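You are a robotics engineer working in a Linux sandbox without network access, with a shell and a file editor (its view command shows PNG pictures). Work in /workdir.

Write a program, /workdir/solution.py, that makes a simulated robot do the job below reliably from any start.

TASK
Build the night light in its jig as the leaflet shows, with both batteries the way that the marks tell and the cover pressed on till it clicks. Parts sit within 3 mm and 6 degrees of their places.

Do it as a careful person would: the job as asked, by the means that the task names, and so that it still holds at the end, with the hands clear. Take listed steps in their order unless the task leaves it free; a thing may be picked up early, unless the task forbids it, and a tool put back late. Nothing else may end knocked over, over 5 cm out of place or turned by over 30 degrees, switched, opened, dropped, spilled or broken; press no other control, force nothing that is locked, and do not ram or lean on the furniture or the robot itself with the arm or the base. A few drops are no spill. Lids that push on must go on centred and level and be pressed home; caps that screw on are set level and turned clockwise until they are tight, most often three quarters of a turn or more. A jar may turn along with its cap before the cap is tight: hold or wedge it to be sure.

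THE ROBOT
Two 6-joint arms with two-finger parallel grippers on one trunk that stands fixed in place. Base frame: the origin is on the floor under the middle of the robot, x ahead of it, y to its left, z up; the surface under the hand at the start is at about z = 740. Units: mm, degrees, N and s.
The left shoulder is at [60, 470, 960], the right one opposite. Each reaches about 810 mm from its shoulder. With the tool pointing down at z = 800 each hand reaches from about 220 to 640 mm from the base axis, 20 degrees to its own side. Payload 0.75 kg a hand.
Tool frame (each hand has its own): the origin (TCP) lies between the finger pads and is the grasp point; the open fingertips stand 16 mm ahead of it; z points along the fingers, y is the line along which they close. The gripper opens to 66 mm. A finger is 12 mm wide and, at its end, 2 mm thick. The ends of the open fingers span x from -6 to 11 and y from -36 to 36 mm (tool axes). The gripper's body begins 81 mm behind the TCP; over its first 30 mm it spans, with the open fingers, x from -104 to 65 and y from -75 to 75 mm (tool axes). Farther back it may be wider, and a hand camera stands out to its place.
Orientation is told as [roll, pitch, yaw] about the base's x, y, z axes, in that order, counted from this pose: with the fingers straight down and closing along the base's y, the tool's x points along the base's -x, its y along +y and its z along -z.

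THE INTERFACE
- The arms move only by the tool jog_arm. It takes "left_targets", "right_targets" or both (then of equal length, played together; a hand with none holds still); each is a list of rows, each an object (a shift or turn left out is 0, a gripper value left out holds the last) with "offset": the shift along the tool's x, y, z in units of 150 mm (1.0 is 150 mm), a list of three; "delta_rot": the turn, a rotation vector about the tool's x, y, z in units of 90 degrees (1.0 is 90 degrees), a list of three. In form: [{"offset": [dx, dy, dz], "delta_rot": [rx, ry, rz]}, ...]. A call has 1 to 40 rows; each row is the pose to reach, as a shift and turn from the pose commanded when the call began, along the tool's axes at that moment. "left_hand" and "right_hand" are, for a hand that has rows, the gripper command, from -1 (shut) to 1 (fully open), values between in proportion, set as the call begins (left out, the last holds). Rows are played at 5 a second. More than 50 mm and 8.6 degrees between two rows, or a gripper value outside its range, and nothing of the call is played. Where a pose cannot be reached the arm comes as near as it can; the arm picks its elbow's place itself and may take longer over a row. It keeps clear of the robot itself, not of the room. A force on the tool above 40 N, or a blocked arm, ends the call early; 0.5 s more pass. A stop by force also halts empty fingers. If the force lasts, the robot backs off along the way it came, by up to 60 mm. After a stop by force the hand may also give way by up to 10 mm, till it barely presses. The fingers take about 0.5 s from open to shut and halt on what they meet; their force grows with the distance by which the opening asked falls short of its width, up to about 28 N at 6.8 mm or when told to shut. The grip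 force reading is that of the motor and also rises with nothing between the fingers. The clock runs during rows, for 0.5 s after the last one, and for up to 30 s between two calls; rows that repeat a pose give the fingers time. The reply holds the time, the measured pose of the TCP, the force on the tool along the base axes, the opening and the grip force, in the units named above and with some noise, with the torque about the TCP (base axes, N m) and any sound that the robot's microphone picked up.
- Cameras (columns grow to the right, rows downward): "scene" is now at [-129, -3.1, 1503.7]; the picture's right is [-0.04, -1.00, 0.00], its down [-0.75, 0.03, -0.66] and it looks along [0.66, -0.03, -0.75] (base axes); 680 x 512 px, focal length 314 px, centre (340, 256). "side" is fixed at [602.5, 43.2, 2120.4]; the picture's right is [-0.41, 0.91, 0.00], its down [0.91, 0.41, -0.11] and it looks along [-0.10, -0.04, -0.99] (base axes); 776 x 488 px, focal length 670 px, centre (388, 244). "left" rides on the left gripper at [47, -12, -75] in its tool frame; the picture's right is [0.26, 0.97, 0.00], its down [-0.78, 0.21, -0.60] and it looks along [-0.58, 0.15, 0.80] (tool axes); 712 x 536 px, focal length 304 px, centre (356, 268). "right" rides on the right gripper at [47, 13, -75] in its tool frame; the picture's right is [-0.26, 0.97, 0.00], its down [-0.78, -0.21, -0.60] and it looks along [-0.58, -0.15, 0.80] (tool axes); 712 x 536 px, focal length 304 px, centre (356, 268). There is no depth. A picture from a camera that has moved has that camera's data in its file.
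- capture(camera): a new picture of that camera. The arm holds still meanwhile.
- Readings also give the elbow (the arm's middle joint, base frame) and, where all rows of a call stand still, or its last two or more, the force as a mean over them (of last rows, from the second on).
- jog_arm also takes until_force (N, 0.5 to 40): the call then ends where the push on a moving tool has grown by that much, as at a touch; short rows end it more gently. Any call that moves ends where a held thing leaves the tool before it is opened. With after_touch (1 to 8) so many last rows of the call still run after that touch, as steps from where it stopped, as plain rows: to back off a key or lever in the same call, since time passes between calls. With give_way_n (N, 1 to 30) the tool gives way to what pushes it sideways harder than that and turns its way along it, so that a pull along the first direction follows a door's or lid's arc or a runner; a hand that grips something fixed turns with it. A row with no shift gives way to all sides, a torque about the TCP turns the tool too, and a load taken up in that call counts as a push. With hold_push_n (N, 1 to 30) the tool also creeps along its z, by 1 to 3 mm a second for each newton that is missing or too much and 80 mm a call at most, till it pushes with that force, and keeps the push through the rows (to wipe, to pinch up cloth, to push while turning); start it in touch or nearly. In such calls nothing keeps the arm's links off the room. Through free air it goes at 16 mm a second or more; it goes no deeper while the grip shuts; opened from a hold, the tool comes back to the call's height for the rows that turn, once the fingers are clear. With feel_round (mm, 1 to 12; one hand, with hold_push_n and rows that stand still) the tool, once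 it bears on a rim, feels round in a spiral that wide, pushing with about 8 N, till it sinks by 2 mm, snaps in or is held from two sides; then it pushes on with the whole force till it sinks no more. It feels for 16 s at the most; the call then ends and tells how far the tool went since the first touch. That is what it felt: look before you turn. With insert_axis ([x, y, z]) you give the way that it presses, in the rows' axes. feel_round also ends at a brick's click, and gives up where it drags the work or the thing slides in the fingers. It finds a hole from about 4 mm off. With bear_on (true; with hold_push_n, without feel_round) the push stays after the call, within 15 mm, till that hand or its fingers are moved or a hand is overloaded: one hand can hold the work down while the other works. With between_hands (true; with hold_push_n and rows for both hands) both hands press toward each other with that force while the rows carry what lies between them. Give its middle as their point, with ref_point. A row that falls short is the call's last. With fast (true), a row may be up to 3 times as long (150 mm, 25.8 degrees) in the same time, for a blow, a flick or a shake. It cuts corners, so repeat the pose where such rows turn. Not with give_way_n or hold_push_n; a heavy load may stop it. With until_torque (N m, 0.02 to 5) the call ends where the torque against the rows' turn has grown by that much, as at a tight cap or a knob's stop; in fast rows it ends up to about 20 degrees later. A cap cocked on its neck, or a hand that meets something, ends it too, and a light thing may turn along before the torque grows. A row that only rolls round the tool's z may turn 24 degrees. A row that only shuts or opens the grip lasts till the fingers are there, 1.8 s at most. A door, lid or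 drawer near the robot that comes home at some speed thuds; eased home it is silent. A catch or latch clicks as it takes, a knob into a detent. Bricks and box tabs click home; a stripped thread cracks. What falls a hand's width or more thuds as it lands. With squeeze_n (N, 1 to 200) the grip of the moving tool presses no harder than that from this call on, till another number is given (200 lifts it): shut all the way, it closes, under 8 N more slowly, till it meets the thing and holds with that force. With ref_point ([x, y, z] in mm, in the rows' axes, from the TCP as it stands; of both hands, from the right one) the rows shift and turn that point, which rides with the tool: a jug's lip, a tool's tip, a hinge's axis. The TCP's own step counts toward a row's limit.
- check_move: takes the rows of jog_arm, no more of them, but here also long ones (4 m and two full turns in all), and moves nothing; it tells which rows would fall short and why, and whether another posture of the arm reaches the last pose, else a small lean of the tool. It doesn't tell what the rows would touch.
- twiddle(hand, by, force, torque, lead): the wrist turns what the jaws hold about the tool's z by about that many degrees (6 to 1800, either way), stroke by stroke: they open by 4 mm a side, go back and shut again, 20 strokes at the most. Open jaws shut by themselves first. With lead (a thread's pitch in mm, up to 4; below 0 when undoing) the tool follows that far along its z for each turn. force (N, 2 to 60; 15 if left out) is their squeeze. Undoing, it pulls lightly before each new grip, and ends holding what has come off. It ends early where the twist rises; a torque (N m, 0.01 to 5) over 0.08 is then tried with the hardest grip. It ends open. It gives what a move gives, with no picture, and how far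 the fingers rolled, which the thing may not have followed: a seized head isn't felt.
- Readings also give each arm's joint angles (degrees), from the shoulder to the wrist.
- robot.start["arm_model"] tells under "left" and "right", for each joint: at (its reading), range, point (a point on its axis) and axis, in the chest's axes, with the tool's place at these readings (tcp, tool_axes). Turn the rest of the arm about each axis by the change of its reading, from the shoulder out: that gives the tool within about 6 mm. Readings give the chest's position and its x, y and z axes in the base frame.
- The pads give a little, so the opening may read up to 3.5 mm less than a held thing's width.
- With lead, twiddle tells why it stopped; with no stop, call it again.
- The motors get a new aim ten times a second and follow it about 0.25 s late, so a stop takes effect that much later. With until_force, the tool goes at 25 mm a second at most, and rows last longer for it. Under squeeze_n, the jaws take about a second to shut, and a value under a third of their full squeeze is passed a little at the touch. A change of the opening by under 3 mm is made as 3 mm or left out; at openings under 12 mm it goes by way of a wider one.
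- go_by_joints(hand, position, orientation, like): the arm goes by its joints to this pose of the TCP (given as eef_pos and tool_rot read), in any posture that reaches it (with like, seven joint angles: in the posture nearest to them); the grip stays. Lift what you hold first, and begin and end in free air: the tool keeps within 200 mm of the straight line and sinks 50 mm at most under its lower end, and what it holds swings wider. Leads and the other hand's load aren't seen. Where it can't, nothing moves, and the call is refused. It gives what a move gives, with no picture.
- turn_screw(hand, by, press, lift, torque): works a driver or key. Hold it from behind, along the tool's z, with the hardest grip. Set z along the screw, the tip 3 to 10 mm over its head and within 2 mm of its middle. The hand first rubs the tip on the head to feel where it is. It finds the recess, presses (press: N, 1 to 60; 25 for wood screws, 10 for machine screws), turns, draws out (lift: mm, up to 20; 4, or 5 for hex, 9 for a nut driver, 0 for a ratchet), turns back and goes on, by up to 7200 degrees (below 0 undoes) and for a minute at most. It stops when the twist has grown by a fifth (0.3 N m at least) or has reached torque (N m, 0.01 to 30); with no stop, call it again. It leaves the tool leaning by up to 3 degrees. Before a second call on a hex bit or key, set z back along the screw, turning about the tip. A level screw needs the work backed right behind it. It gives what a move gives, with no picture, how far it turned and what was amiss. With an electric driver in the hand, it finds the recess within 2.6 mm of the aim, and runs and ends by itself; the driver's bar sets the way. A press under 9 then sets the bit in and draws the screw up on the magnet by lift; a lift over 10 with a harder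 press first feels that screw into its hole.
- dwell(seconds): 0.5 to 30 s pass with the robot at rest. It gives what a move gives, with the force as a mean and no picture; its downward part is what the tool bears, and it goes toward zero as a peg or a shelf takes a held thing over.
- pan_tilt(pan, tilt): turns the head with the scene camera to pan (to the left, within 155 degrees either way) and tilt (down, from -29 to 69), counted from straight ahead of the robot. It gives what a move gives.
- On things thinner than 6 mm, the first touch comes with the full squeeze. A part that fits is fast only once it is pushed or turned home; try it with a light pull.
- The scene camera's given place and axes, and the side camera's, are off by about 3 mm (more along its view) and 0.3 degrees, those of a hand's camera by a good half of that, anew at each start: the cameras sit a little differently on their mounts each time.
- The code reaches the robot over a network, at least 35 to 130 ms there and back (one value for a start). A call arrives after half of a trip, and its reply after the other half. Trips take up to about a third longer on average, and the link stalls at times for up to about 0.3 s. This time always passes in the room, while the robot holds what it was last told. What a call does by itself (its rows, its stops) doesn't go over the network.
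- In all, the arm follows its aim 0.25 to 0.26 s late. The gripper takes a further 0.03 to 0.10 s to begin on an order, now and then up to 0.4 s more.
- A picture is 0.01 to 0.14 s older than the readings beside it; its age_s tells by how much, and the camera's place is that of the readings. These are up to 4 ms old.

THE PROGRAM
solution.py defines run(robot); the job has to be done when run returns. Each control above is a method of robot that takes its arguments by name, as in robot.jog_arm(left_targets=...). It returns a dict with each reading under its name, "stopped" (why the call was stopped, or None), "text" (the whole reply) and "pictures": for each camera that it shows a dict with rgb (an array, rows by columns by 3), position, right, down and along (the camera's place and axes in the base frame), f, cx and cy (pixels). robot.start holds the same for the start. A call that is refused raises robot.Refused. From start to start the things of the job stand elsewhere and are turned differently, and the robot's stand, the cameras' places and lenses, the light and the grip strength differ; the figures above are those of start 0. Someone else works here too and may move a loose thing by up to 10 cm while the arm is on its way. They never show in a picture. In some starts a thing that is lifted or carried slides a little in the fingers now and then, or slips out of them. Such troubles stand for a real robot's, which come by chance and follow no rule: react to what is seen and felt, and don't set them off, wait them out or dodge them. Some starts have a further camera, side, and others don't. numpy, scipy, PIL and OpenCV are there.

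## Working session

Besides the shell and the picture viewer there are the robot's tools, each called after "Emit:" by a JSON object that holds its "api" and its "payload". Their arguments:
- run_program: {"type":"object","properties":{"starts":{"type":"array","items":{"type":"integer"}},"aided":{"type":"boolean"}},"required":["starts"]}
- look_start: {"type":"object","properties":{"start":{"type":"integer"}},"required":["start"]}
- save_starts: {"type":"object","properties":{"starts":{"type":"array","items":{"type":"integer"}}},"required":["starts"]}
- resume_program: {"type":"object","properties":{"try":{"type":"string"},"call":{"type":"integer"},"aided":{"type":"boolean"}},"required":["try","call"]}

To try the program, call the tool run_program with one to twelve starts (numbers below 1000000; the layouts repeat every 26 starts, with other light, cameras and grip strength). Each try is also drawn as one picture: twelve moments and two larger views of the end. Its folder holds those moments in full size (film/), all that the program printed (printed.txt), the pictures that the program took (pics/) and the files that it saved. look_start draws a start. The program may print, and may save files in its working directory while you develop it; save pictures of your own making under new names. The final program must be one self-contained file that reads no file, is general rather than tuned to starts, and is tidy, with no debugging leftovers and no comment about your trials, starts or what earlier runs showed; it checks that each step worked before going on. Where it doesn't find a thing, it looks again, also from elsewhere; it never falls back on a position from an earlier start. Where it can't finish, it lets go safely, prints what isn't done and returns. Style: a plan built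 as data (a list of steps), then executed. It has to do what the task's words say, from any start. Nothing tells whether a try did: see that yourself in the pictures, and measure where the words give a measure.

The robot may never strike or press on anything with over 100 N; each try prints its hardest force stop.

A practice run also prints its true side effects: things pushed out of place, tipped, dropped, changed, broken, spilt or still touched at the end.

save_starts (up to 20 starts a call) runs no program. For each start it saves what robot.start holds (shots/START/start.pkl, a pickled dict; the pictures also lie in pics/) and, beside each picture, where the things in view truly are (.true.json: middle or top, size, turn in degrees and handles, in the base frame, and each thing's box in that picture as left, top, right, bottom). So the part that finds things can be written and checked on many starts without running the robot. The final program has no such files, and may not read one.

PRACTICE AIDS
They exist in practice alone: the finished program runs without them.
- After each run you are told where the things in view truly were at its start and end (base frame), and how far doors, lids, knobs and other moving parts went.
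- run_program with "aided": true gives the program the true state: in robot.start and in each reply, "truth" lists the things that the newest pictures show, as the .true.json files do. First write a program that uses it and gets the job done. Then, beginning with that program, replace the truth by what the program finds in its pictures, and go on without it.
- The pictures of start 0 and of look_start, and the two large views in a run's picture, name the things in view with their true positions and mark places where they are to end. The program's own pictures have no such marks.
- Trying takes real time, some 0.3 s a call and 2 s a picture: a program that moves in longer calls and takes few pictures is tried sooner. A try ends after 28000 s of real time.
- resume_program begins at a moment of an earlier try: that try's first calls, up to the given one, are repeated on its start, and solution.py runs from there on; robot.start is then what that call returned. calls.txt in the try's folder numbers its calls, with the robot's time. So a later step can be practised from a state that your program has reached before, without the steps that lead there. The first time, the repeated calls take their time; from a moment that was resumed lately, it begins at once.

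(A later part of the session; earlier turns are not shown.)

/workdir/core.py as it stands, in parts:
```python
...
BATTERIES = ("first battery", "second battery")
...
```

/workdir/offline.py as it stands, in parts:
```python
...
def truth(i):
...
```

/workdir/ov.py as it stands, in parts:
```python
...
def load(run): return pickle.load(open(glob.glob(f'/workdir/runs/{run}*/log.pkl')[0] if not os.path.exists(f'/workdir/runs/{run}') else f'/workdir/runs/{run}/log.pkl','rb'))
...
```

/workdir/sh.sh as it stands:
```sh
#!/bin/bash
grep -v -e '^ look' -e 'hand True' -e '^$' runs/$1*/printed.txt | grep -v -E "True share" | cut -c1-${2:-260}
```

```bash
cd /workdir && cat ov.py offline.py base.py; cat t_plan.py; cat t_all.sh; ls runs; ls shots | wc -l; du -sh runs shots; df -h . | tail -1
```

```text
"""python ov.py run look... : overlays"""
import pickle,sys,glob,os
from core import *
from mont import mont
np.set_printoptions(precision=2,suppress=True,linewidth=200)
class Fake: pass
def load(run): return pickle.load(open(glob.glob(f'/workdir/runs/{run}*/log.pkl')[0] if not os.path.exists(f'/workdir/runs/{run}') else f'/workdir/runs/{run}/log.pkl','rb'))
KINDS=make_kinds()
def restore(l,key='before'):
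    st=l.get(key) or l['before']
    import copy;st=copy.deepcopy(st)
    arms=Arms.__new__(Arms);arms.arms={}
    for s,d in st['arms'].items(): a=Arm.__new__(Arm);a.__dict__=d;arms.arms[s]=a
    b=Belief.__new__(Belief);b.__dict__=st['belief']
    e=Eyes(arms,b,KINDS);e.whites=st['whites'];e.mounts=st['mounts']
    pic=dict(l['pic']);pic['rgb']=cv2.imdecode(pic['rgb'],1)
    return e,View(pic,st['whites'].get(l['side'])),pic
def draw(e,view,pic,side,names=None,scale=2,crop=None,size=None,lines=True):
    cam=view.pose if side=='scene' else e.belief.pose(side+' camera')
    im=cv2.resize(np.ascontiguousarray(pic['rgb'][:,:,::-1]),None,fx=scale,fy=scale,interpolation=cv2.INTER_CUBIC)
    for n in (names or e.known()+([side+' hand'] if side!='scene' else []))*lines:
        solids=e.kinds[n].solids if n in e.kinds else finger_solids(round(2*e.arms[side].gap)/2)
        if n=='leaflet': solids=[Solid(solids[0].corners[:4],solids[0].corners[4:],'led')]
        pts,pix,nor,paints,w=view.trace(solids,inv(cam)@e.belief.pose(n),e.scene(cam,side,(n,)),3)
        for p in pix: cv2.circle(im,tuple(np.round(((p+.5)*scale-.5)*8).astype(int)),7,(255,0,255) if n in FIXTURES else (0,0,255),-1,cv2.LINE_AA,3)
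    if crop is not None:
        c=view.project(apply(inv(cam),crop))*scale;c=np.clip(c,np.array(size)/2,np.array(im.shape[1::-1])-np.array(size)/2)
        im=cv2.getRectSubPix(im,size,(float(round(c[0])),float(round(c[1]))))
    return im if side=='scene' else np.ascontiguousarray(im[::-1,::-1])
if __name__=='__main__':
    opts=dict(a.split('=') for a in sys.argv[1:] if '=' in a);ims=[]
    for a in [a for a in sys.argv[1:] if '=' not in a]:
        if not a.isdigit(): L=load(a)['looks'];run=a;continue
        l=L[int(a)];e,view,pic=restore(l,opts.get('key','after'))
        at=opts.get('at');at=l['tracked'][-1] if at=='last' else at and next(n for n in e.known() if at in n)
        im=draw(e,view,pic,l['side'],None,float(opts.get('scale',1)),at and apply(e.belief.pose(at),[0,0,float(opts.get('z',0))]),tuple(map(int,opts.get('size','600x450').split('x'))),opts.get('lines','1')=='1')
        cv2.putText(im,run.split('start')[-1]+':'+a+l['side'][0],(5,20),0,0.6,(255,0,0),2);ims.append(im)
    mont(ims,'v/m.png',int(opts.get('cols',2)))
import pickle,json,time,os
from core import *
np.set_printoptions(precision=1,suppress=True,linewidth=200)
class Fake:
    def __init__(s,start): s.start=start
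def truth(i):
    T={}
    for c in('side','scene'):
        for t in json.load(open(f'/workdir/shots/{i}/pics/000_{c}.true.json'))['things']:
            n=t['name']
            if n=='battery':
                if any(T[k]['centre']==t['centre'] for k in T if k in BATTERIES): continue
                n=BATTERIES[BATTERIES[0] in T]
            T[{'wooden cover':'cover'}.get(n,n)]=t
    return T
def setup(i):
    s=pickle.load(open(f'/workdir/shots/{i}/start.pkl','rb'))
    arms=Arms(Fake(s));b=Belief(arms);k=make_kinds();e=Eyes(arms,b,k);p=Planner(e)
    for side in SIDES: arms[side].joints=PARKED.copy();b.put(side+' camera',frame((47,-12.5*SIDES[side],-75)),MOUNT_ERROR,side+' hand')
    e.update();T=truth(i)
    m=T['mountain pane']['centre'] if 'mountain pane' in T else np.array(T['sun pane']['centre'])-[65,0,0]
    jx,jy=m[0]-10,m[1]+250
    b.put('jig',placed(jx,jy,740,-90),FIXED);b.put('tray',placed(jx+10,jy+260,740,-90),FIXED);b.put('rack',placed(jx+10,jy-250,740,-90),FIXED)
    for n,sl in zip(PANES,RACK_SLOTS): b.put(n,sl,IN_RACK,'rack')
    b.put('light bar',placed(jx+10,jy+260,756,-90),FIXED)
    for n in BATTERIES+('cover',):
        if n not in T: continue
        t=T[n];P=placed(*t['centre'],t['yaw'])
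        if n in BATTERIES: t['tilt']=17*(749<t['centre'][2]<754.5)
        if t['tilt']:
            tr=b.pose('tray');a=[k['tray'].hull[0].clearance(apply(inv(tr),apply(P,[sg*25,0,0]))*[1,1,0]-[0,0,0]) for sg in(-1,1)]
            d=[np.linalg.norm(apply(inv(tr),apply(P,[sg*25,0,0]))[:2]) for sg in(-1,1)]
            P=P@swing(1,t['tilt']*(1 if d[0]<d[1] else -1))
        b.put(n,P@frame((0,0,-21.2*(n=='cover'))),FIXED)
    return s,arms,b,k,e,p,(jx,jy)
def tell(c,p,name):
    if c is None: return 'NONE'
    g=c.grip;tip=apply(g,[3,0,16])
    return '%s w%.0f cost %.1f along %.0f z %.0f lean %.0f cam %s roll %.0f/%.0f %s'%(c.side,c.width,c.cost,tip[0],tip[2],np.degrees(np.arctan2(g[0,2]+g[1,2],-g[2,2])),'up' if g[2,0]>=0 else 'down',np.degrees(np.arcsin(c.pick[2,1])),np.degrees(np.arcsin(c.put[2,1])),'' if c.rest is None else 'REST %s %.0f'%(c.rest[:2,3],heading(c.rest)))
import numpy as np, pickle, time, os
from scipy.spatial.transform import Rotation as Rot
R0=np.diag([-1.,1,-1])
def rv(w): return Rot.from_rotvec(w).as_matrix()
def rpy(r): return Rot.from_euler('xyz',r,degrees=True).as_matrix()@R0
def T(R,p):
    M=np.eye(4);M[:3,:3]=R;M[:3,3]=p;return M
UP=np.hypot(300,60);FORE=300.;HAND=199.7;BEND=np.arctan2(60,300)
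SG={'left':1,'right':-1}
def fk(side,q):
    s=SG[side];a=np.radians(q)
    R=rv([0,0,-s*a[0]])@rv([0,a[1],0]);p=np.array([60,470*s,960.])+R@[60,0,300]
    R=R@rv([0,a[2],0]);p=p+R@[0,0,FORE]
    R=R@rv([0,0,-s*a[3]])@rv([0,a[4],0])@rv([0,0,-s*a[5]])
    return T(R,p+R@[0,0,HAND])
def ik(side,M):
    s=SG[side];w=M[:3,3]-HAND*M[:3,2]-[60,470*s,960.]
    az=np.arctan2(w[1],w[0]);r=np.hypot(w[0],w[1]);D=np.linalg.norm(w)
    g=np.arccos(np.clip((D*D-UP*UP-FORE*FORE)/(2*UP*FORE),-1,1))
    al=np.arctan2(r,w[2])-np.arctan2(FORE*np.sin(g),UP+FORE*np.cos(g))
    R=(rv([0,0,az])@rv([0,al+g,0])).T@M[:3,:3]
    a,b,c=Rot.from_matrix(R).as_euler('ZYZ')
    return np.degrees([-s*az,al-BEND,g+BEND,-s*a,b,-s*c]),D
def pose(p,yaw=0,lean=0,to=0):
    """tool turned by yaw about the vertical, then its fingers leant by lean toward azimuth to"""
    t=np.radians(to)
    return T(rv(np.radians(lean)*np.array([np.sin(t),-np.cos(t),0]))@rpy([0,0,yaw]),p)
BODY=np.array([[x,y,16] for x in(-6,11) for y in(-36,36)]+[[x,y,z] for x,z in((-102,-95),(-112,-117)) for y in(-23,23)]+[[x,y,-81] for x in(-30,35) for y in(-75,75)]+[[65,y,z] for y in(-25,25) for z in(-70,-95)],float)
LOG=[]
class X:
    def __init__(s,robot):
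        s.r=robot;s.o=robot.start
        s.cmd={h:T(rpy(s.o[h+'_tool_rot']),s.o[h+'_eef_pos']) for h in SG}
    def rd(s,h): return T(rpy(s.o[h+'_tool_rot']),s.o[h+'_eef_pos'])
    def move(s,h,M,step=25,hold=1,grip=None,tag='',**kw):
        A=s.cmd[h];D=np.linalg.inv(A)@M
        d=D[:3,3];w=Rot.from_matrix(D[:3,:3]).as_rotvec(degrees=True)
        n=min(40-hold,int(max(np.linalg.norm(d)/step,np.linalg.norm(w)/7))+1)
        far=max(ik(h,A@T(rv(np.radians(w*k/n)),d*k/n))[1] for k in range(1,n+1))
        if far>601: print('TOO FAR',tag,far);return
        rows=[{'offset':list(d*k/n/150),'delta_rot':list(w*k/n/90)} for k in list(range(1,n+1))+[n]*hold]
        if grip is not None: kw[h+'_hand']=grip
        s.o=o=s.r.jog_arm(**{h+'_targets':rows},**kw)
        s.cmd[h]=M
        q=np.delete(o[h+'_joint angles'],2);qc,D=ik(h,M)
        LOG.append(dict(kind='move',h=h,cmd=M,tag=tag,o={k:v for k,v in o.items() if k!='pictures'}))
        print(tag,h,np.round(M[:3,3]),'D %.0f'%D,'err',np.round(o[h+'_eef_pos']-M[:3,3],1),'dq',np.round(q-qc,2),o[h+'_ft_force'],o[h+'_finger_gap'],o['stopped'],o['text'].split('t: ')[0][:200])
        return o
    def go(s,h,M,hold=1,grip=None,tag='',**kw):
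        A=s.cmd[h];qa,_=ik(h,A);qb,D=ik(h,M)
        n=1
        while True:
            Ms=[fk(h,qa+(qb-qa)*k/n) for k in range(n+1)]
            if all(np.linalg.norm(a[:3,3]-b[:3,3])<30 and Rot.from_matrix(a[:3,:3].T@b[:3,:3]).magnitude()<np.radians(7.5) for a,b in zip(Ms,Ms[1:])) and np.abs(qb-qa).max()/n<8: break
            n+=1
        Ms=Ms[1:]+[Ms[-1]]*hold
        if grip is not None: kw[h+'_hand']=grip
        for i in range(0,len(Ms),40):
            rows=[]
            for P in Ms[i:i+40]:
                E=np.linalg.inv(s.cmd[h])@P
                rows.append({'offset':list(E[:3,3]/150),'delta_rot':list(Rot.from_matrix(E[:3,:3]).as_rotvec(degrees=True)/90)})
            s.o=o=s.r.jog_arm(**{h+'_targets':rows},**kw);s.cmd[h]=P
        q=np.delete(o[h+'_joint angles'],2)
        LOG.append(dict(kind='move',h=h,cmd=M,tag=tag,o={k:v for k,v in o.items() if k!='pictures'}))
        if np.abs(q-qb).max()>3 or o['stopped']: print(tag,h,np.round(M[:3,3]),'D %.0f'%D,'err',np.round(o[h+'_eef_pos']-M[:3,3],1),'dq',np.round(q-qb,2),o[h+'_ft_force'],o[h+'_finger_gap'],o['stopped'],o['text'].split('t: ')[0][:200])
        return o
    def cap(s,c,tag=''):
        o=s.r.capture(camera=c)
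        LOG.append(dict(kind='pic',cam=c,tag=tag,pic=dict(o['pictures'][c]),truth=o.get('truth'),o={k:v for k,v in s.o.items() if k!='pictures'}))
        return o
def save(): pickle.dump(LOG,open('log.pkl','wb'))
from offline import *
import sys
for i in map(int,sys.argv[1:]) if sys.argv[1:] else range(26):
    s,arms,b,k,e,p,J=setup(i);print('==',i,J)
    jig=b.pose('jig');t0=time.time()
    bats=sorted([n for n in BATTERIES if n in b.local],key=lambda n:-b.pose(n)[1,3])
    steps=[(n,jig@placed(x,0,25)) for n,x in zip(bats,BAYS)]+[('light bar',jig@placed(0,0,33)),('cover',jig@placed(0,0,12))]+[(n,jig@placed(0,y,42.4)) for n,y in zip(PANES,(-12,0,12))]
    for n,goal in steps:
        if n not in b.local: continue
        src=b.pose(n);c=p.first_carry(n,src,goal);txt=tell(c,p,n)
        if c and c.rest is not None: b.put(n,c.rest,FIXED);c=p.carry(n,c.rest,goal);txt+=' -> '+tell(c,p,n)
        if c is None or c.cost>7 or '->' in txt or len(sys.argv)>1: print('  ',n[:8],src[:3,3],'%.0f'%heading(src),txt)
        b.put(n,goal,FIXED)
    if time.time()-t0>12: print('   time %.1f'%(time.time()-t0))
python build.py; (python t_plan.py 0 1 2 3 4 5 6 7 8 9 10 11 12 > /tmp/a.txt &  python t_plan.py 13 14 15 16 17 18 19 20 21 22 23 24 25 > /tmp/b.txt; wait); cat /tmp/a.txt /tmp/b.txt | awk '/^==/{h=$2} /NONE|REST|time/ || ($0 ~ /cost ([7-9]|[1-9][0-9])\./){print h,$0}' | sed 's/  */ /g'
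003_start0
004_start3
005_start23
006_start0
006_start9
007_start0
007_start6
008_start0
008_start6
009_start11
009_start3
010_start0
010_start10
011_start0
012_start0
013_start0
014_start0
015_start0
015_start10
015_start3
016_start0
26
794M	runs
162M	shots
/dev/vda        252G  2.4G   79G   3% /
```

View /workdir/start0/pics/000_scene.png

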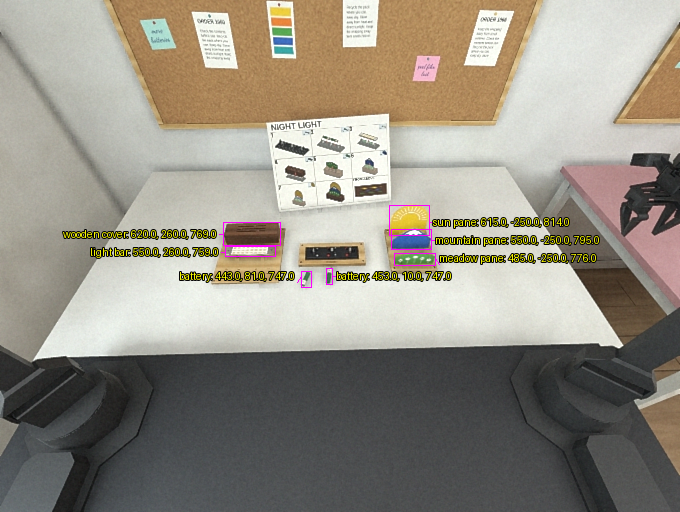

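```bash
cd /workdir && ls runs/015_start0 runs/015_start10 | head -40; ./sh.sh 015_start10 220 | head -150
```

```text
runs/015_start0:
calls.txt
film
film.png
log.pkl
pics
printed.txt
solution.py

runs/015_start10:
calls.txt
film
film.png
log.pkl
pics
printed.txt
solution.py
     jig [545.   2. 740.] -91 
     tray [556. 265. 740.] -89 
     rack [ 556. -244.  740.] -87 
     leaflet [704.  62. 740.] -91 
     cover [621. 294. 743.] 88 vs truth [ 2.6  5.6 -4.8] -7.6
     light bar [555. 264. 754.] 90 vs truth [ 5.3  3.5 -1.5] 0.1
     first battery [428. 227. 747.] 3 vs truth [ 7.8  5.5 -5. ] 7.6
     second battery [445.  40. 747.] 21 vs truth [3.  4.6 0. ] -1.9
   travel #9 left [472.  70. 904.] q [ 47.  29.  84. -15.  37. -34.] short [-0.3   0.07 -0.57  0.25  0.12 -0.43]
   travel #11 left [490.   7. 862.] q [ 55.  52.  51. -30.  61. -14.] short [-0.12 -0.02 -0.25  0.09  0.02  0.24]
   reds [np.float32(0.017689582), np.float32(0.3259691)]
   reds [np.float32(0.022336481), np.float32(0.31134313)]
   travel #18 right [473. -71. 906.] q [ 47.  29.  84. -15.  37. -34.] short [-0.27  0.53 -0.77  0.19 -0.07 -0.08]
   travel #20 right [488. -13. 861.] q [ 55.  51.  53. -30.  60. -14.] short [-0.2   0.59 -1.47  0.11  0.59 -0.26]
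   reds [np.float32(0.011687141), np.float32(0.32900602)]
   reds [np.float32(0.019999366), np.float32(0.32803014)]
== seat light bar #22
 - locate light bar #22
   travel #23 left [540. 254. 849.] q [ 29.  36.  79. -16.  58. -33.] short [-0.18 -0.25 -0.07  0.04 -0.19 -0.17]
   plan light bar left w36/47 cost 8.4 along -55 z -0 lean 18 cam up roll -3/2  (3 s)
 - pick light bar #24
   travel #26 left [557. 191. 795.] q [ 35.  63.  38. -16.  86. -53.] short [-0.08  0.14  0.01 -0.35  0.15  0.1 ]
   settle left hand False in 3 err [ 0.11 -1.39  0.   -0.34 -0.1   0.23]
   settle left hand False in 3 err [ 0.14  0.49 -1.37 -0.44 -0.39  0.09]
   gap 34.8
 - insert light bar #41
   travel #42 left [545.  58. 811.] q [ 36.  66.  28.  15.  75. 123.] short [ 0.05 -0.02 -0.35 -0.06  0.25 -0.08]
   travel #44 right [522. -67. 878.] q [ 37.  39.  72.  18.  41. -54.] short [-0.04  0.14 -0.61 -0.36  0.22  0.37]
   error [  0.41   1.7  -24.79   1.6   -1.     0.34]
   settle light bar False in 4 err [ 1.78  3.56 -1.37  0.95  0.2  -0.03]
   error [  1.82   2.24 -18.49   1.1   -0.28  -0.08]
   settle light bar True in 3 err [-0.07 -0.03  0.86  0.81 -0.02  0.24]
   error [  0.25  -1.13 -13.2    0.78  -0.33   0.17]
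   settle light bar False in 4 err [ 1.26  2.2   3.74  1.26 -0.63  0.31]
   error [ 1.56  0.99 -8.59  1.23 -0.91  0.21]
   push/relax (3, 3) {} moved [ 1.19 -1.59 -2.78] F [4.4, -2.0, 6.6] | 
   error [-0.26 -1.5  -7.45  0.62 -0.08 -0.23]
   #68 jog_arm stopped in row 10 (left hand): it sank and bears again, or is held from two sides; the commanded pose is now the measured one |  | None
   push/relax (12, 2) {'feel_round': 4} moved [-1.36 -1.11 -9.86] F [3.8, -3.3, 0.8] | the left tool went since the first touch: [-0.7, -0.8, -9.0] stopped in row 10 (left hand): it sank and bears again, or is held from 
   error [-1.21 -0.64  1.41 -0.11 -0.04 -0.34]
   push/relax () {} moved [-0.46 -0.35 -0.33] F [-3.7, 3.3, -1.3] | 
   error [-1.11 -0.61  1.45 -0.1  -0.23 -0.29]
 - release left #73
   error [-0.84 -0.79  2.08  3.65 -0.29 -0.22]
== seat cover #77
 - locate cover #77
   travel #78 left [602. 318. 838.] q [12. 41. 72. 14. 57. 85.] short [ 0.04 -0.46  1.21  0.09  0.12  0.04]
   plan cover left w56/66 cost 1.3 along 13 z 23 lean -42 cam up roll 0/0  (0 s)
 - pick cover #79
   travel #81 left [624. 310. 825.] q [ 3. 53. 61. 46. 67. 80.] short [ 0.05 -0.01 -0.09  0.15  0.32  0.05]
   gap 55.4
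 - insert cover #95
   travel #96 left [544.  23. 827.] q [ 32.  61.  43.  42.  60. 105.] short [-0.27  0.21 -0.62  0.49  0.48  0.05]
   travel #98 right [516. -95. 886.] q [ 36.  34.  80.  21.  38. -58.] short [ 0.55  0.28  0.06 -0.8  -0.06  0.7 ]
   error [ -1.25  -2.47 -46.24  -0.71   0.45   0.24]
   settle cover False in 4 err [ 0.5   2.13  0.64  0.47  0.37 -0.24]
   error [ -0.17   2.71 -14.68  -0.02   0.3   -0.26]
   settle cover True in 1 err [0.17 0.   0.28 0.09 0.56 0.29]
   error [ -0.51   0.31 -11.98  -0.08   0.55   0.22]
   settle cover False in 4 err [-0.09  0.53  2.88  0.26  0.79 -0.  ]
   error [-0.93  0.99 -7.37  0.09  0.7  -0.06]
   push/relax (3, 3) {} moved [-1.14 -1.71 -6.23] F [1.2, -0.1, 6.2] | 
   error [ 0.3   1.03 -2.01  0.52 -0.01 -0.24]
   push/relax (12, 2) {'feel_round': 4} moved [-1.99 -0.32 -1.9 ] F [-5.1, 4.3, 11.9] | the left tool went since the first touch: [-0.9, 0.9, -1.9]
   error [-1.46  0.12 -1.68  0.44  0.01 -0.35]
   #123 jog_arm None |  | snap
   push/relax (25, 4) {} moved [-0.41 -3.85 -7.76] F [1.9, 0.5, 28.0] | heard: snap
    jig False share 0.38 of 140 surprise 0.4 moved [0. 0. 0. 0. 0. 0.] vs truth [ 5.  -3.5 -2.6] -0.4
   error [-0.44  1.19 -0.44  0.33  0.13 -0.13]
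   push/relax () {} moved [-0.62 -1.43 -0.86] F [4.3, -2.7, -1.8] | 
   error [ 0.06  1.15 -0.16  0.25 -0.04 -0.07]
 - release left #128
   error [ 0.47  0.86 -0.9   0.11 -0.02 -0.14]
== seat meadow pane #132
 - locate meadow pane #132
   travel #133 right [ 474. -235.  845.] q [ 36.  29.  94. -18.  52. -44.] short [ 0.18  0.52 -0.37 -0.21  0.43 -0.02]
   plan meadow pane right w3/20 cost 3.2 along -28 z 35 lean 36 cam up roll 0/0  (0 s)
 - pick meadow pane #134
   travel #136 right [ 486. -217.  838.] q [ 41.  55.  50. -26. 100. -48.] short [ 0.22  0.15 -0.72 -0.36  0.22 -0.24]
   settle right hand False in 3 err [ 0.07  1.45 -0.99  0.44 -0.07 -0.05]
   gap 1.7
   #151 jog_arm stopped in row 7 (right hand): the held thing left the tool; the commanded pose is now the measured one |  | None
   TROUBLE #151 the right arm was stopped: stopped in row 7 (right hand): the held thing left the tool; the commanded pose is now the measured one
Traceback (most recent call last):
  File "solution.py", line 1631, in run
    try: (resumed if 'resume' in DEV else _run)(Spy(robot))
         ~~~~~~~~~~~~~~~~~~~~~~~~~~~~~~~~~~~~~~^^^^^^^^^^^^
  File "solution.py", line 1542, in run
    getattr(builder, action)(*details)
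    ~~~~~~~~~~~~~~~~~~~~~~~~^^^^^^^^^^
  File "solution.py", line 1577, in g
    r=f(self,*a,**k)
  File "solution.py", line 1527, in seat
    self.pick(name, carry)
    ~~~~~~~~~^^^^^^^^^^^^^
  File "solution.py", line 1577, in g
    r=f(self,*a,**k)
  File "solution.py", line 1468, in pick
    self.hands.rise(side, kind.headroom)
    ~~~~~~~~~~~~~~~^^^^^^^^^^^^^^^^^^^^^
  File "solution.py", line 1342, in rise
    self.slide(side, side, raised(self.belief.pose(side), height), pace)
    ~~~~~~~~~~^^^^^^^^^^^^^^^^^^^^^^^^^^^^^^^^^^^^^^^^^^^^^^^^^^^^^^^^^^
  File "solution.py", line 1338, in slide
    self.arms.follow(side, postures - self.belief.local[side])
    ~~~~~~~~~~~~~~~~^^^^^^^^^^^^^^^^^^^^^^^^^^^^^^^^^^^^^^^^^^
  File "solution.py", line 736, in follow
    self.jog(side, tool_at(side, commands[first:first + 40]))
    ~~~~~~~~^^^^^^^^^^^^^^^^^^^^^^^^^^^^^^^^^^^^^^^^^^^^^^^^^
  File "solution.py", line 757, in jog
    raise Trouble(f"the {side} arm was stopped: {self.reply['stopped']}")
<run_path>.Trouble: the right arm was stopped: stopped in row 7 (right hand): the held thing left the tool; the commanded pose is now the measured one
left offsets [-0.23  0.57 -0.47  2.17 -2.22 -0.64] mount [ 0.68  1.05 -0.43 -0.21  0.11 -0.04]
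right offsets [-0.44  0.38  0.07 -1.08 -0.03 -4.17] mount [-0.65  1.32  0.03 -0.06 -0.03  0.08]
calls 151 pictures 57 real 401 cpu 20
```

```bash
cd /workdir && ls v old pics 2>/dev/null | head -80; cat exp.py; cat mont.py
```

```text
old:
an5.py
ex2.py
ex3.py
ex4.py
ex5.py
jig.pkl
kin.py
m_bat.py
m_err.py
m_fing.py
m_fing2.py
m_jig.py
m_parts.py
m_rack.py
src0
tri.py

pics:

v:
a.png
b.png
m.png
side0.png
side12.png
side18.png
side24.png
side6.png
def say(b,side,tag=''):
    r=b.arms.reply;print('     ',tag,'tcp',b.belief.pose(side)[:3,3],'F',r[side+'_ft_force'],r.get(side+'_mean force'),'gap',r[side+'_finger_gap'],'lag',b.arms[side].joints-joints_for(side,b.arms[side].aim))
def raw(b,side,rows,**k):
    b.arms.take(b.arms.robot.jog_arm(**{side+'_targets':rows},**k));b.eyes.update()
    print(b.arms.reply['text'].split('left_eef_pos')[0]);say(b,side)
def down(b,side): return (-b.belief.pose(side)[2,:3]).tolist()
STILL={'offset':[0,0,0],'delta_rot':[0,0,0]}
def e1(b):
    side,name='left','first battery';goal=lambda:b.belief.pose('jig')@placed(-29,0,25)
    def look():
        for v in ('left','right'): b.eyes.look(v,name)
        print('   at',b.belief.relative('jig',name)[:3,3],'in hand',to_twist(b.belief.local[name]))
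    print(b.belief.pose(side))
    for f in (5,12,20,30):
        try: raw(b,side,[STILL]*10,hold_push_n=f,insert_axis=down(b,side))
        except b.arms.robot.Refused as e: print('refused',e);return
        look()
    raw(b,side,[STILL]*3)
def sync(b,side):
    b.arms.go(side,b.arms[side].joints);b.eyes.update()
def e2(b):
    side,name='left','first battery';H=b.hands;hand='left hand'
    def look():
        for v in ('left','right'): b.eyes.look(v,name)
        print('   at',to_twist(b.belief.relative('jig',name)))
    b.arms.grip(side,5);T0=b.belief.pose(hand)
    say(b,side)
    def tool(rise):
        c=b.belief.pose(name)[:3,3];T=frame(axes=T0[:3,:3]);up=unit(np.cross(b.belief.pose('jig')[:3,0],T0[:3,1]));up*=np.sign(up[2])
        tips=apply(T,[(-2,0,16),(8,0,16)]);low=tips[np.argmin(tips@up)]
        return frame(c+6.5*up+rise*Z-low)@T
    print(b.belief.pose(hand),tool(0))
    H.slide(side,hand,tool(10));H.settle(side,hand,tool(4),np.array([1,.6,2,3,3,3]),4);look()
    H.lower(side,hand,tool(0),np.array([1,.6,2,3,3,3]),1)
    for f in (6,12,18,24,30):
        P=b.belief.pose(side);ax=joint_slopes(side,b.planner.posture(side),P)[:3,1]
        raw(b,side,[STILL]*15,hold_push_n=f,insert_axis=unit(ax).tolist())
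        if b.arms.reply.get('heard') or b.arms.reply['stopped']: break
    look()
    raw(b,side,[dict(STILL,offset=(-np.array(down(b,side))*k/150).tolist()) for k in (10,20,30,40,40)]);sync(b,side)
    look()
    # identification on the table
    log=[]
    b.arms.grip(side,0)
    for p,lean in (((470,-10),30),((400,130),5)):
        az=np.degrees(np.arctan2(p[1]-470,p[0]-60))
        T=placed(*p,740,az)@swing(1,-lean)@frame(axes=TOOL_DOWN)@swing(2,180)@frame((-3,0,-16))
        if abs(H.posture_for(side,hand,T)[5])>100: T=T@swing(2,180)
        if p[1]<0: T=frame((-70,-40,0))@T
        H.travel(side,H.posture_for(side,hand,raised(T,40)));H.slide(side,hand,raised(T,6));H.lower(side,hand,T,LOOSELY,2)
        cmd=joints_for(side,b.arms[side].aim)
        def go(c):
            b.arms.jog(side,tool_at(side,np.array([c,c,c])));b.eyes.update();r=b.arms.reply
            log.append((p,c.copy(),b.arms[side].joints.copy(),r[side+'_ft_force'],r[side+'_torque']));say(b,side)
        try:
            for k in range(4): cmd[1]+=0.45;go(cmd)
            for j,st in ((2,.4),(4,.6),(0,.4),(3,.6)):
                for sg in (1,1,1,-1,-1,-1,-1,-1,-1,1,1,1): cmd[j]+=sg*st;go(cmd)
            for k in range(4): cmd[1]-=0.45;go(cmd)
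        except Trouble: pass
        H.rise(side,50)
    pickle.dump(log,open('ident.pkl','wb'))
def e3(b):
    b.hands.park("right")
    A=b.arms;s='left';A.go('right',PARKED)
    q=np.array([42,48,55,20,45,60.]);A.go(s,q-[2,3,0,0,0,0]);A.go(s,q)
    cmd=joints_for(s,A[s].aim);np.set_printoptions(sign=' ',floatmode='fixed')
    def go(tag,cs):
        q0=A[s].joints.copy();A.jog(s,tool_at(s,np.array(cs)));r=A.reply
        print(tag,'dq',A[s].joints-q0,'err',A[s].joints-cs[-1],'F',r['left_ft_force'])
    for i in range(2): go('still',[cmd])
    for i in range(14): cmd[5]+=1e-3*(-1)**i;go('tiny',[cmd])
    for i in range(14): cmd[4]+=0.12;go('j4x5',[cmd]*5)
    for i in range(10):
        c=cmd+[0,0,0,0,0,3];go('j5 3',[c,cmd,cmd])
    for i in range(10):
        c=cmd-[1,2.5,1.5,1.5,1.5,1.5];go('ilc',[c,c,c*.66+cmd*.34,c*.33+cmd*.67,cmd,cmd])
    for i in range(10):
        c=cmd-[1,2.5,1.5,1.5,1.5,1.5];go('ilcslow',[c]+list(np.linspace(c,cmd,14))+[cmd])
import sys,cv2,numpy as np
def mont(files,out,cols=2,scale=1.0,flip=False):
    ims=[]
    for f in files:
        im=cv2.imread(f) if isinstance(f,str) else f
        if flip: im=np.ascontiguousarray(im[::-1,::-1])
        if scale!=1: im=cv2.resize(im,None,fx=scale,fy=scale,interpolation=cv2.INTER_AREA if scale<1 else cv2.INTER_CUBIC)
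        if isinstance(f,str): cv2.putText(im,f.split('/')[-1][:-4],(5,20),0,0.6,(0,0,255),2)
        ims.append(im)
    H=max(i.shape[0] for i in ims);W=max(i.shape[1] for i in ims)
    ims=[cv2.copyMakeBorder(i,0,H-i.shape[0],0,W-i.shape[1],0) for i in ims]
    while len(ims)%cols: ims.append(ims[0]*0)
    cv2.imwrite(out,np.vstack([np.hstack(ims[j:j+cols]) for j in range(0,len(ims),cols)]))
if __name__=='__main__':
    mont(sys.argv[4:],'v/m.png',int(sys.argv[1]),float(sys.argv[2]),int(sys.argv[3]))
```

```bash
cd /workdir && python - <<'E'
import pickle,cv2,numpy as np,glob
# find pictures showing leaflet close
for r in sorted(glob.glob('runs/00[3-6]*')): print(r,len(glob.glob(r+'/pics/*.png')))
E
ls runs/003_start0/pics | head -60
```

```text
runs/003_start0 24
runs/004_start3 61
runs/005_start23 65
runs/006_start0 26
runs/006_start9 26
000_left.json
000_left.png
000_right.json
000_right.png
000_scene.json
000_scene.png
000_side.json
000_side.png
002_left.json
002_left.png
005_left.json
005_left.png
006_side.json
006_side.png
007_scene.json
007_scene.png
009_left.json
009_left.png
011_left.json
011_left.png
013_left.json
013_left.png
016_left.json
016_left.png
018_left.json
018_left.png
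021_left.json
021_left.png
025_left.json
025_left.png
028_left.json
028_left.png
031_left.json
031_left.png
033_left.json
033_left.png
037_left.json
037_left.png
042_right.json
042_right.png
045_right.json
045_right.png
047_right.json
047_right.png
049_right.json
049_right.png
051_right.json
051_right.png
```

View /workdir/runs/015_start0/film.png

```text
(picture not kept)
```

```bash
cd /workdir && python mont.py 6 0.3 1 $(ls runs/003_start0/pics/*_left.png runs/003_start0/pics/*_right.png)
```

```text
(no output)
```

View /workdir/v/m.png

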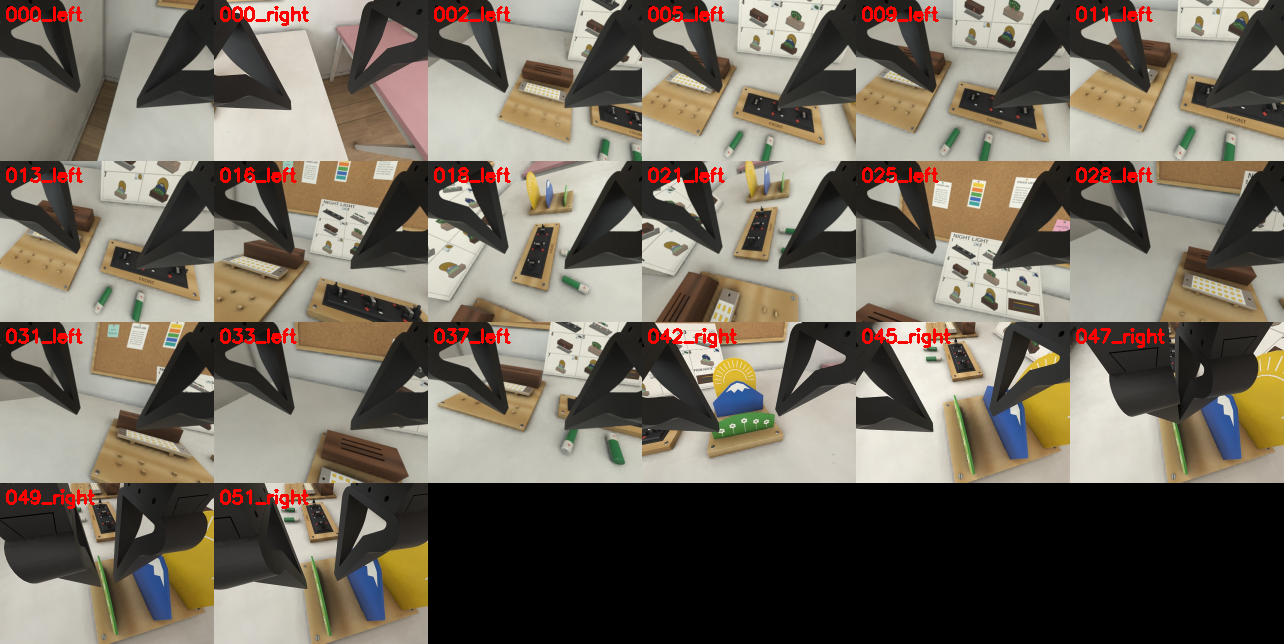

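```bash
cd /workdir && python - <<'E'
import cv2,numpy as np
a=cv2.imread('runs/003_start0/pics/025_left.png')[::-1,::-1][220:536,240:600]
b=cv2.imread('runs/003_start0/pics/033_left.png')[::-1,::-1][330:536,320:680]
a=cv2.resize(a,None,fx=3,fy=3,interpolation=cv2.INTER_CUBIC);b=cv2.resize(b,None,fx=3,fy=3,interpolation=cv2.INTER_CUBIC)
cv2.imwrite('v/m.png',np.vstack([a,b]))
E
```

```text
(no output)
```

View /workdir/v/m.png

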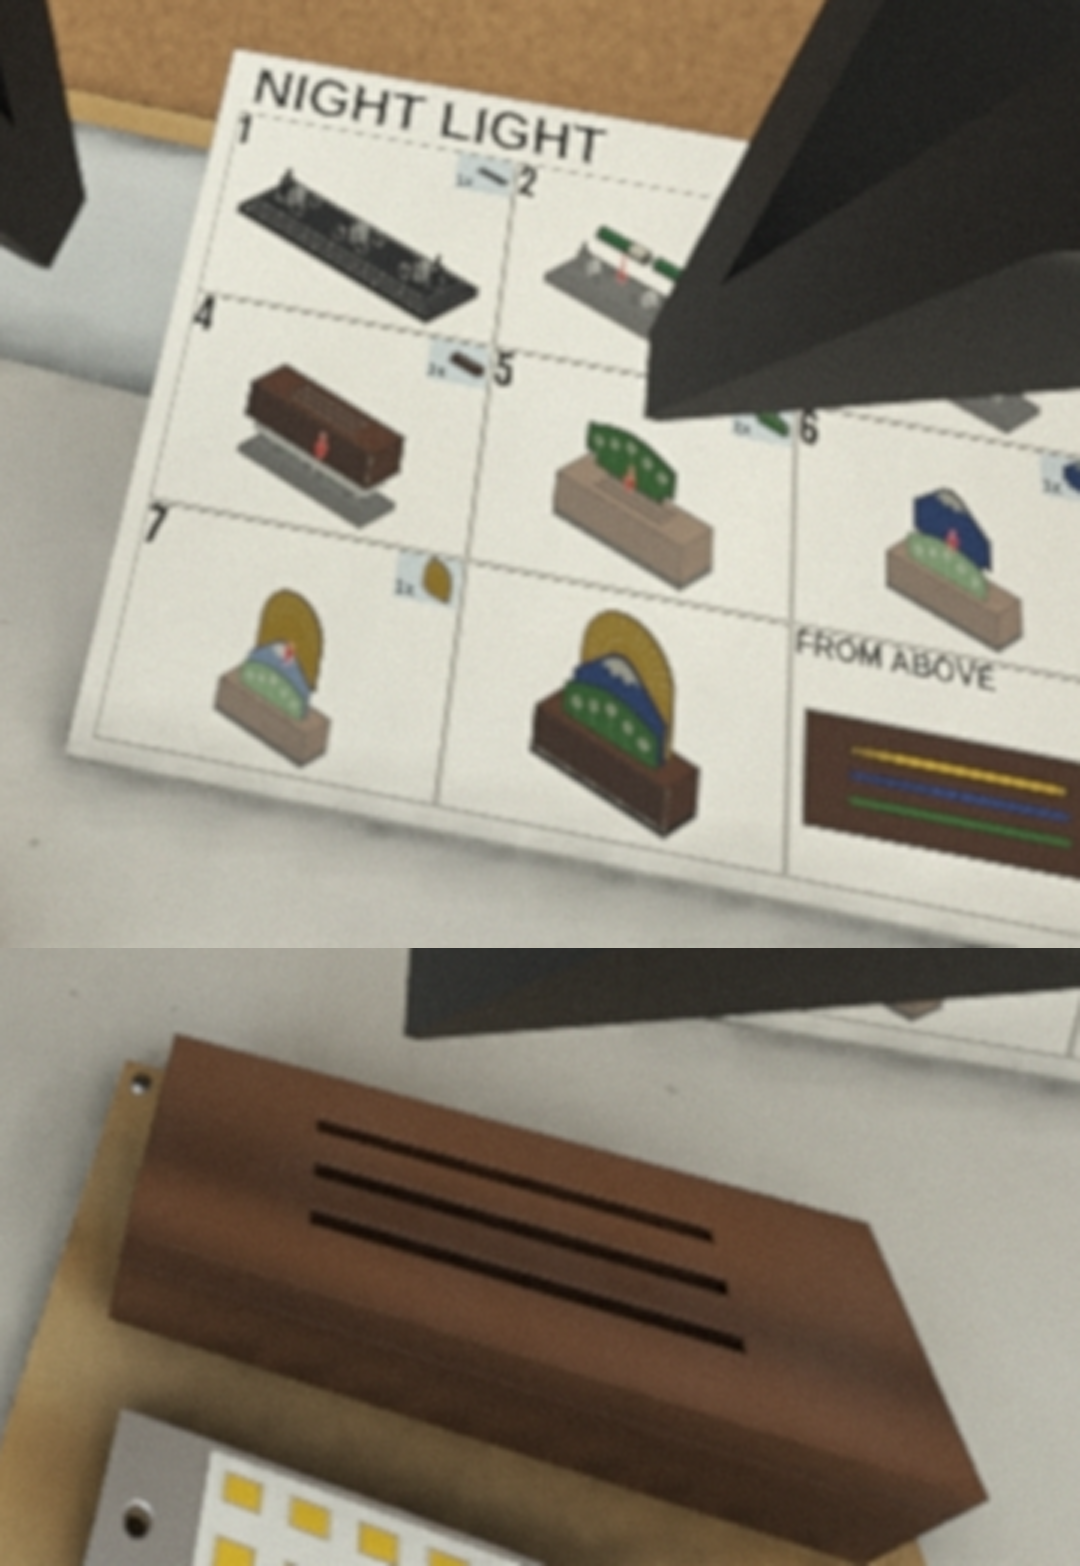

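```bash
cd /workdir && python - <<'E'
from offline import *
for i in range(26):
    T=truth(i)
    print(i,' | '.join('%s %s y%s t%s'%(n[:6],[round(v) for v in T[n]['centre']],T[n]['yaw'],T[n]['tilt']) for n in ('cover','light bar')+BATTERIES if n in T))
print(json.dumps(json.load(open('/workdir/shots/1/pics/000_scene.true.json')))[:3000])
E
```

```text
0 cover [620, 260, 769] y-89.0 t0 | light  [550, 260, 759] y-90.0 t0 | first  [443, 81, 747] y162.0 t0 | second [453, 10, 747] y-8.0 t0
1 cover [643, -108, 761] y98.0 t0 | light  [550, 160, 759] y-90.0 t0 | first  [414, -134, 747] y-63.0 t0 | second [402, -203, 747] y13.0 t0
2 cover [654, 302, 769] y-111.0 t0 | light  [550, 260, 759] y-90.0 t0 | first  [532, 146, 747] y170.0 t34 | second [478, 407, 747] y-132.0 t0
3 cover [680, 274, 765] y-27.0 t9 | light  [550, 160, 759] y-90.0 t0 | first  [423, 218, 752] y-3.0 t18 | second [365, -81, 747] y43.0 t0
4 cover [620, 260, 769] y-90.0 t0 | light  [550, 260, 759] y-90.0 t0 | first  [406, 96, 747] y153.0 t0 | second [681, 96, 747] y64.0 t0
5 cover [711, 208, 766] y144.0 t4 | light  [550, 160, 759] y-90.0 t0 | first  [406, -64, 747] y127.0 t0 | second [362, 58, 747] y-51.0 t0
6 cover [670, 260, 769] y-90.0 t0 | light  [600, 260, 759] y-90.0 t0 | first  [453, 90, 747] y44.0 t0 | second [473, -106, 747] y133.0 t0
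7 cover [386, 92, 766] y-25.0 t4 | light  [550, 160, 759] y-90.0 t0 | first  [372, -186, 747] y-10.0 t0 | second [477, -41, 747] y113.0 t34
8 cover [470, 224, 767] y-81.0 t9 | light  [600, 210, 759] y-90.0 t0 | first  [412, 53, 747] y42.0 t0 | second [437, -106, 747] y114.0 t0
9 cover [666, 341, 766] y100.0 t8 | light  [550, 260, 759] y-90.0 t0 | first  [422, 299, 752] y-12.0 t19 | second [449, -38, 747] y36.0 t0
10 cover [618, 288, 769] y96.0 t0 | light  [550, 260, 759] y-90.0 t0 | first  [442, 35, 747] y23.0 t0 | second [420, 221, 752] y-5.0 t17
11 cover [404, 104, 766] y43.0 t3 | light  [550, 260, 759] y-90.0 t0 | first  [385, 226, 747] y133.0 t160 | second [487, -14, 747] y94.0 t11
12 cover [649, 140, 769] y-109.0 t0 | light  [550, 160, 759] y-90.0 t0 | first  [572, 321, 747] y-75.0 t0 | second [477, -157, 747] y61.0 t0
13 cover [620, 310, 769] y-90.0 t0 | light  [550, 310, 759] y-90.0 t0 | first  [367, 121, 747] y-23.0 t0 | second [503, 353, 755] y98.0 t0
14 cover [454, 207, 766] y73.0 t6 | light  [600, 210, 759] y-90.0 t0 | first  [446, -53, 747] y100.0 t0 | second [662, 211, 755] y-12.0 t0
15 cover [403, -52, 761] y128.0 t0 | light  [600, 210, 759] y-90.0 t0 | first  [471, 79, 747] y-175.0 t0 | second [491, 163, 755] y-173.0 t0
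16 cover [335, 29, 761] y-67.0 t0 | light  [550, 310, 759] y-90.0 t0 | first  [620, 245, 755] y-6.0 t0 | second [736, 304, 747] y103.0 t0
17 cover [553, 342, 761] y2.0 t0 | light  [550, 160, 759] y-90.0 t0 | first  [418, -95, 747] y117.0 t0 | second [613, -197, 747] y142.0 t34
18 cover [705, 251, 767] y-15.0 t4 | light  [550, 260, 759] y-90.0 t0 | first  [372, -8, 747] y156.0 t0 | second [471, 149, 752] y-75.0 t131
19 cover [664, 111, 769] y116.0 t0 | light  [550, 160, 759] y-90.0 t0 | first  [333, 159, 747] y-72.0 t0 | second [618, 276, 752] y80.0 t17
20 cover [643, -114, 761] y-95.0 t0 | light  [550, 160, 759] y-90.0 t0 | first  [440, -101, 747] y180.0 t0 | second [360, 52, 747] y-131.0 t0
21 cover [677, 296, 768] y28.0 t5 | light  [550, 260, 759] y-90.0 t0 | first  [457, 199, 755] y-101.0 t11 | second [362, -11, 747] y41.0 t0
22 cover [348, 84, 761] y-88.0 t0 | light  [550, 260, 759] y-90.0 t0 | first  [451, 199, 755] y40.0 t0 | second [432, 32, 747] y121.0 t0
23 cover [326, 59, 761] y171.0 t0 | light  [550, 260, 759] y-90.0 t0 | first  [692, 266, 747] y154.0 t122 | second [608, 252, 755] y88.0 t0
24 cover [632, 301, 769] y-89.0 t0 | light  [550, 260, 759] y-90.0 t0 | first  [428, 55, 747] y-21.0 t0 | second [656, 128, 747] y-98.0 t0
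25 cover [690, 246, 765] y125.0 t9 | light  [550, 160, 759] y-90.0 t0 | first  [426, 258, 753] y-5.0 t15 | second [394, -29, 747] y85.0 t0
{"time_s": 0.0, "things": [{"name": "light bar", "centre": [550.0, 160.0, 759.0], "size": [152.0, 36.0, 7.0], "yaw": -90.0, "tilt": 0, "foot_top_z": [756.0, 763.0], "box": [232, 259, 286, 273]}, {"name": "meadow pane", "centre": [485.0, -350.0, 776.0], "size": [120.0, 3.0, 60.0], "yaw": -90.0, "tilt": 0, "foot_top_z": [746.0, 806.0], "box": [417, 259, 461, 273]}, {"name": "mountain pane", "centre": [550.0, -350.0, 795.0], "size": [120.0, 3.0, 98.0], "yaw": -90.0, "tilt": 0, "foot_top_z": [746.0, 844.0], "box": [412, 233, 455, 256]}, {"name": "sun pane", "centre": [615.0, -350.0, 814.0], "size": [120.0, 3.0, 136.0], "yaw": -90.0, "tilt": 0, "foot_top_z": [746.0, 882.0], "box": [407, 208, 450, 241]}, {"name": "battery", "centre": [414.0, -134.0, 747.0], "size": [50.0, 14.0, 14.0], "yaw": -63.0, "tilt": 0, "foot_top_z": [740.0, 754.0], "box": [357, 293, 375, 306]}, {"name": "battery", "centre": [402.0, -203.0, 747.0], "size": [50.0, 14.0, 14.0], "yaw": 13.0, "tilt": 0, "foot_top_z": [740.0, 754.0], "box": [387, 293, 399, 310]}, {"name": "wooden cover", "centre": [643.0, -108.0, 761.0], "size": [170.0, 56.0, 43.0], "yaw": 98.0, "tilt": 0, "foot_top_z": [740.0, 782.0], "box": [319, 223, 377, 253]}, {"name": "night light chassis", "centre": [540.0, -100.0, 764.0], "size": [170.0, 56.0, 36.0], "yaw": -90.0, "tilt": 0, "foot_top_z": [746.0, 782.0], "box": [319, 255, 379, 274]}]}
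```

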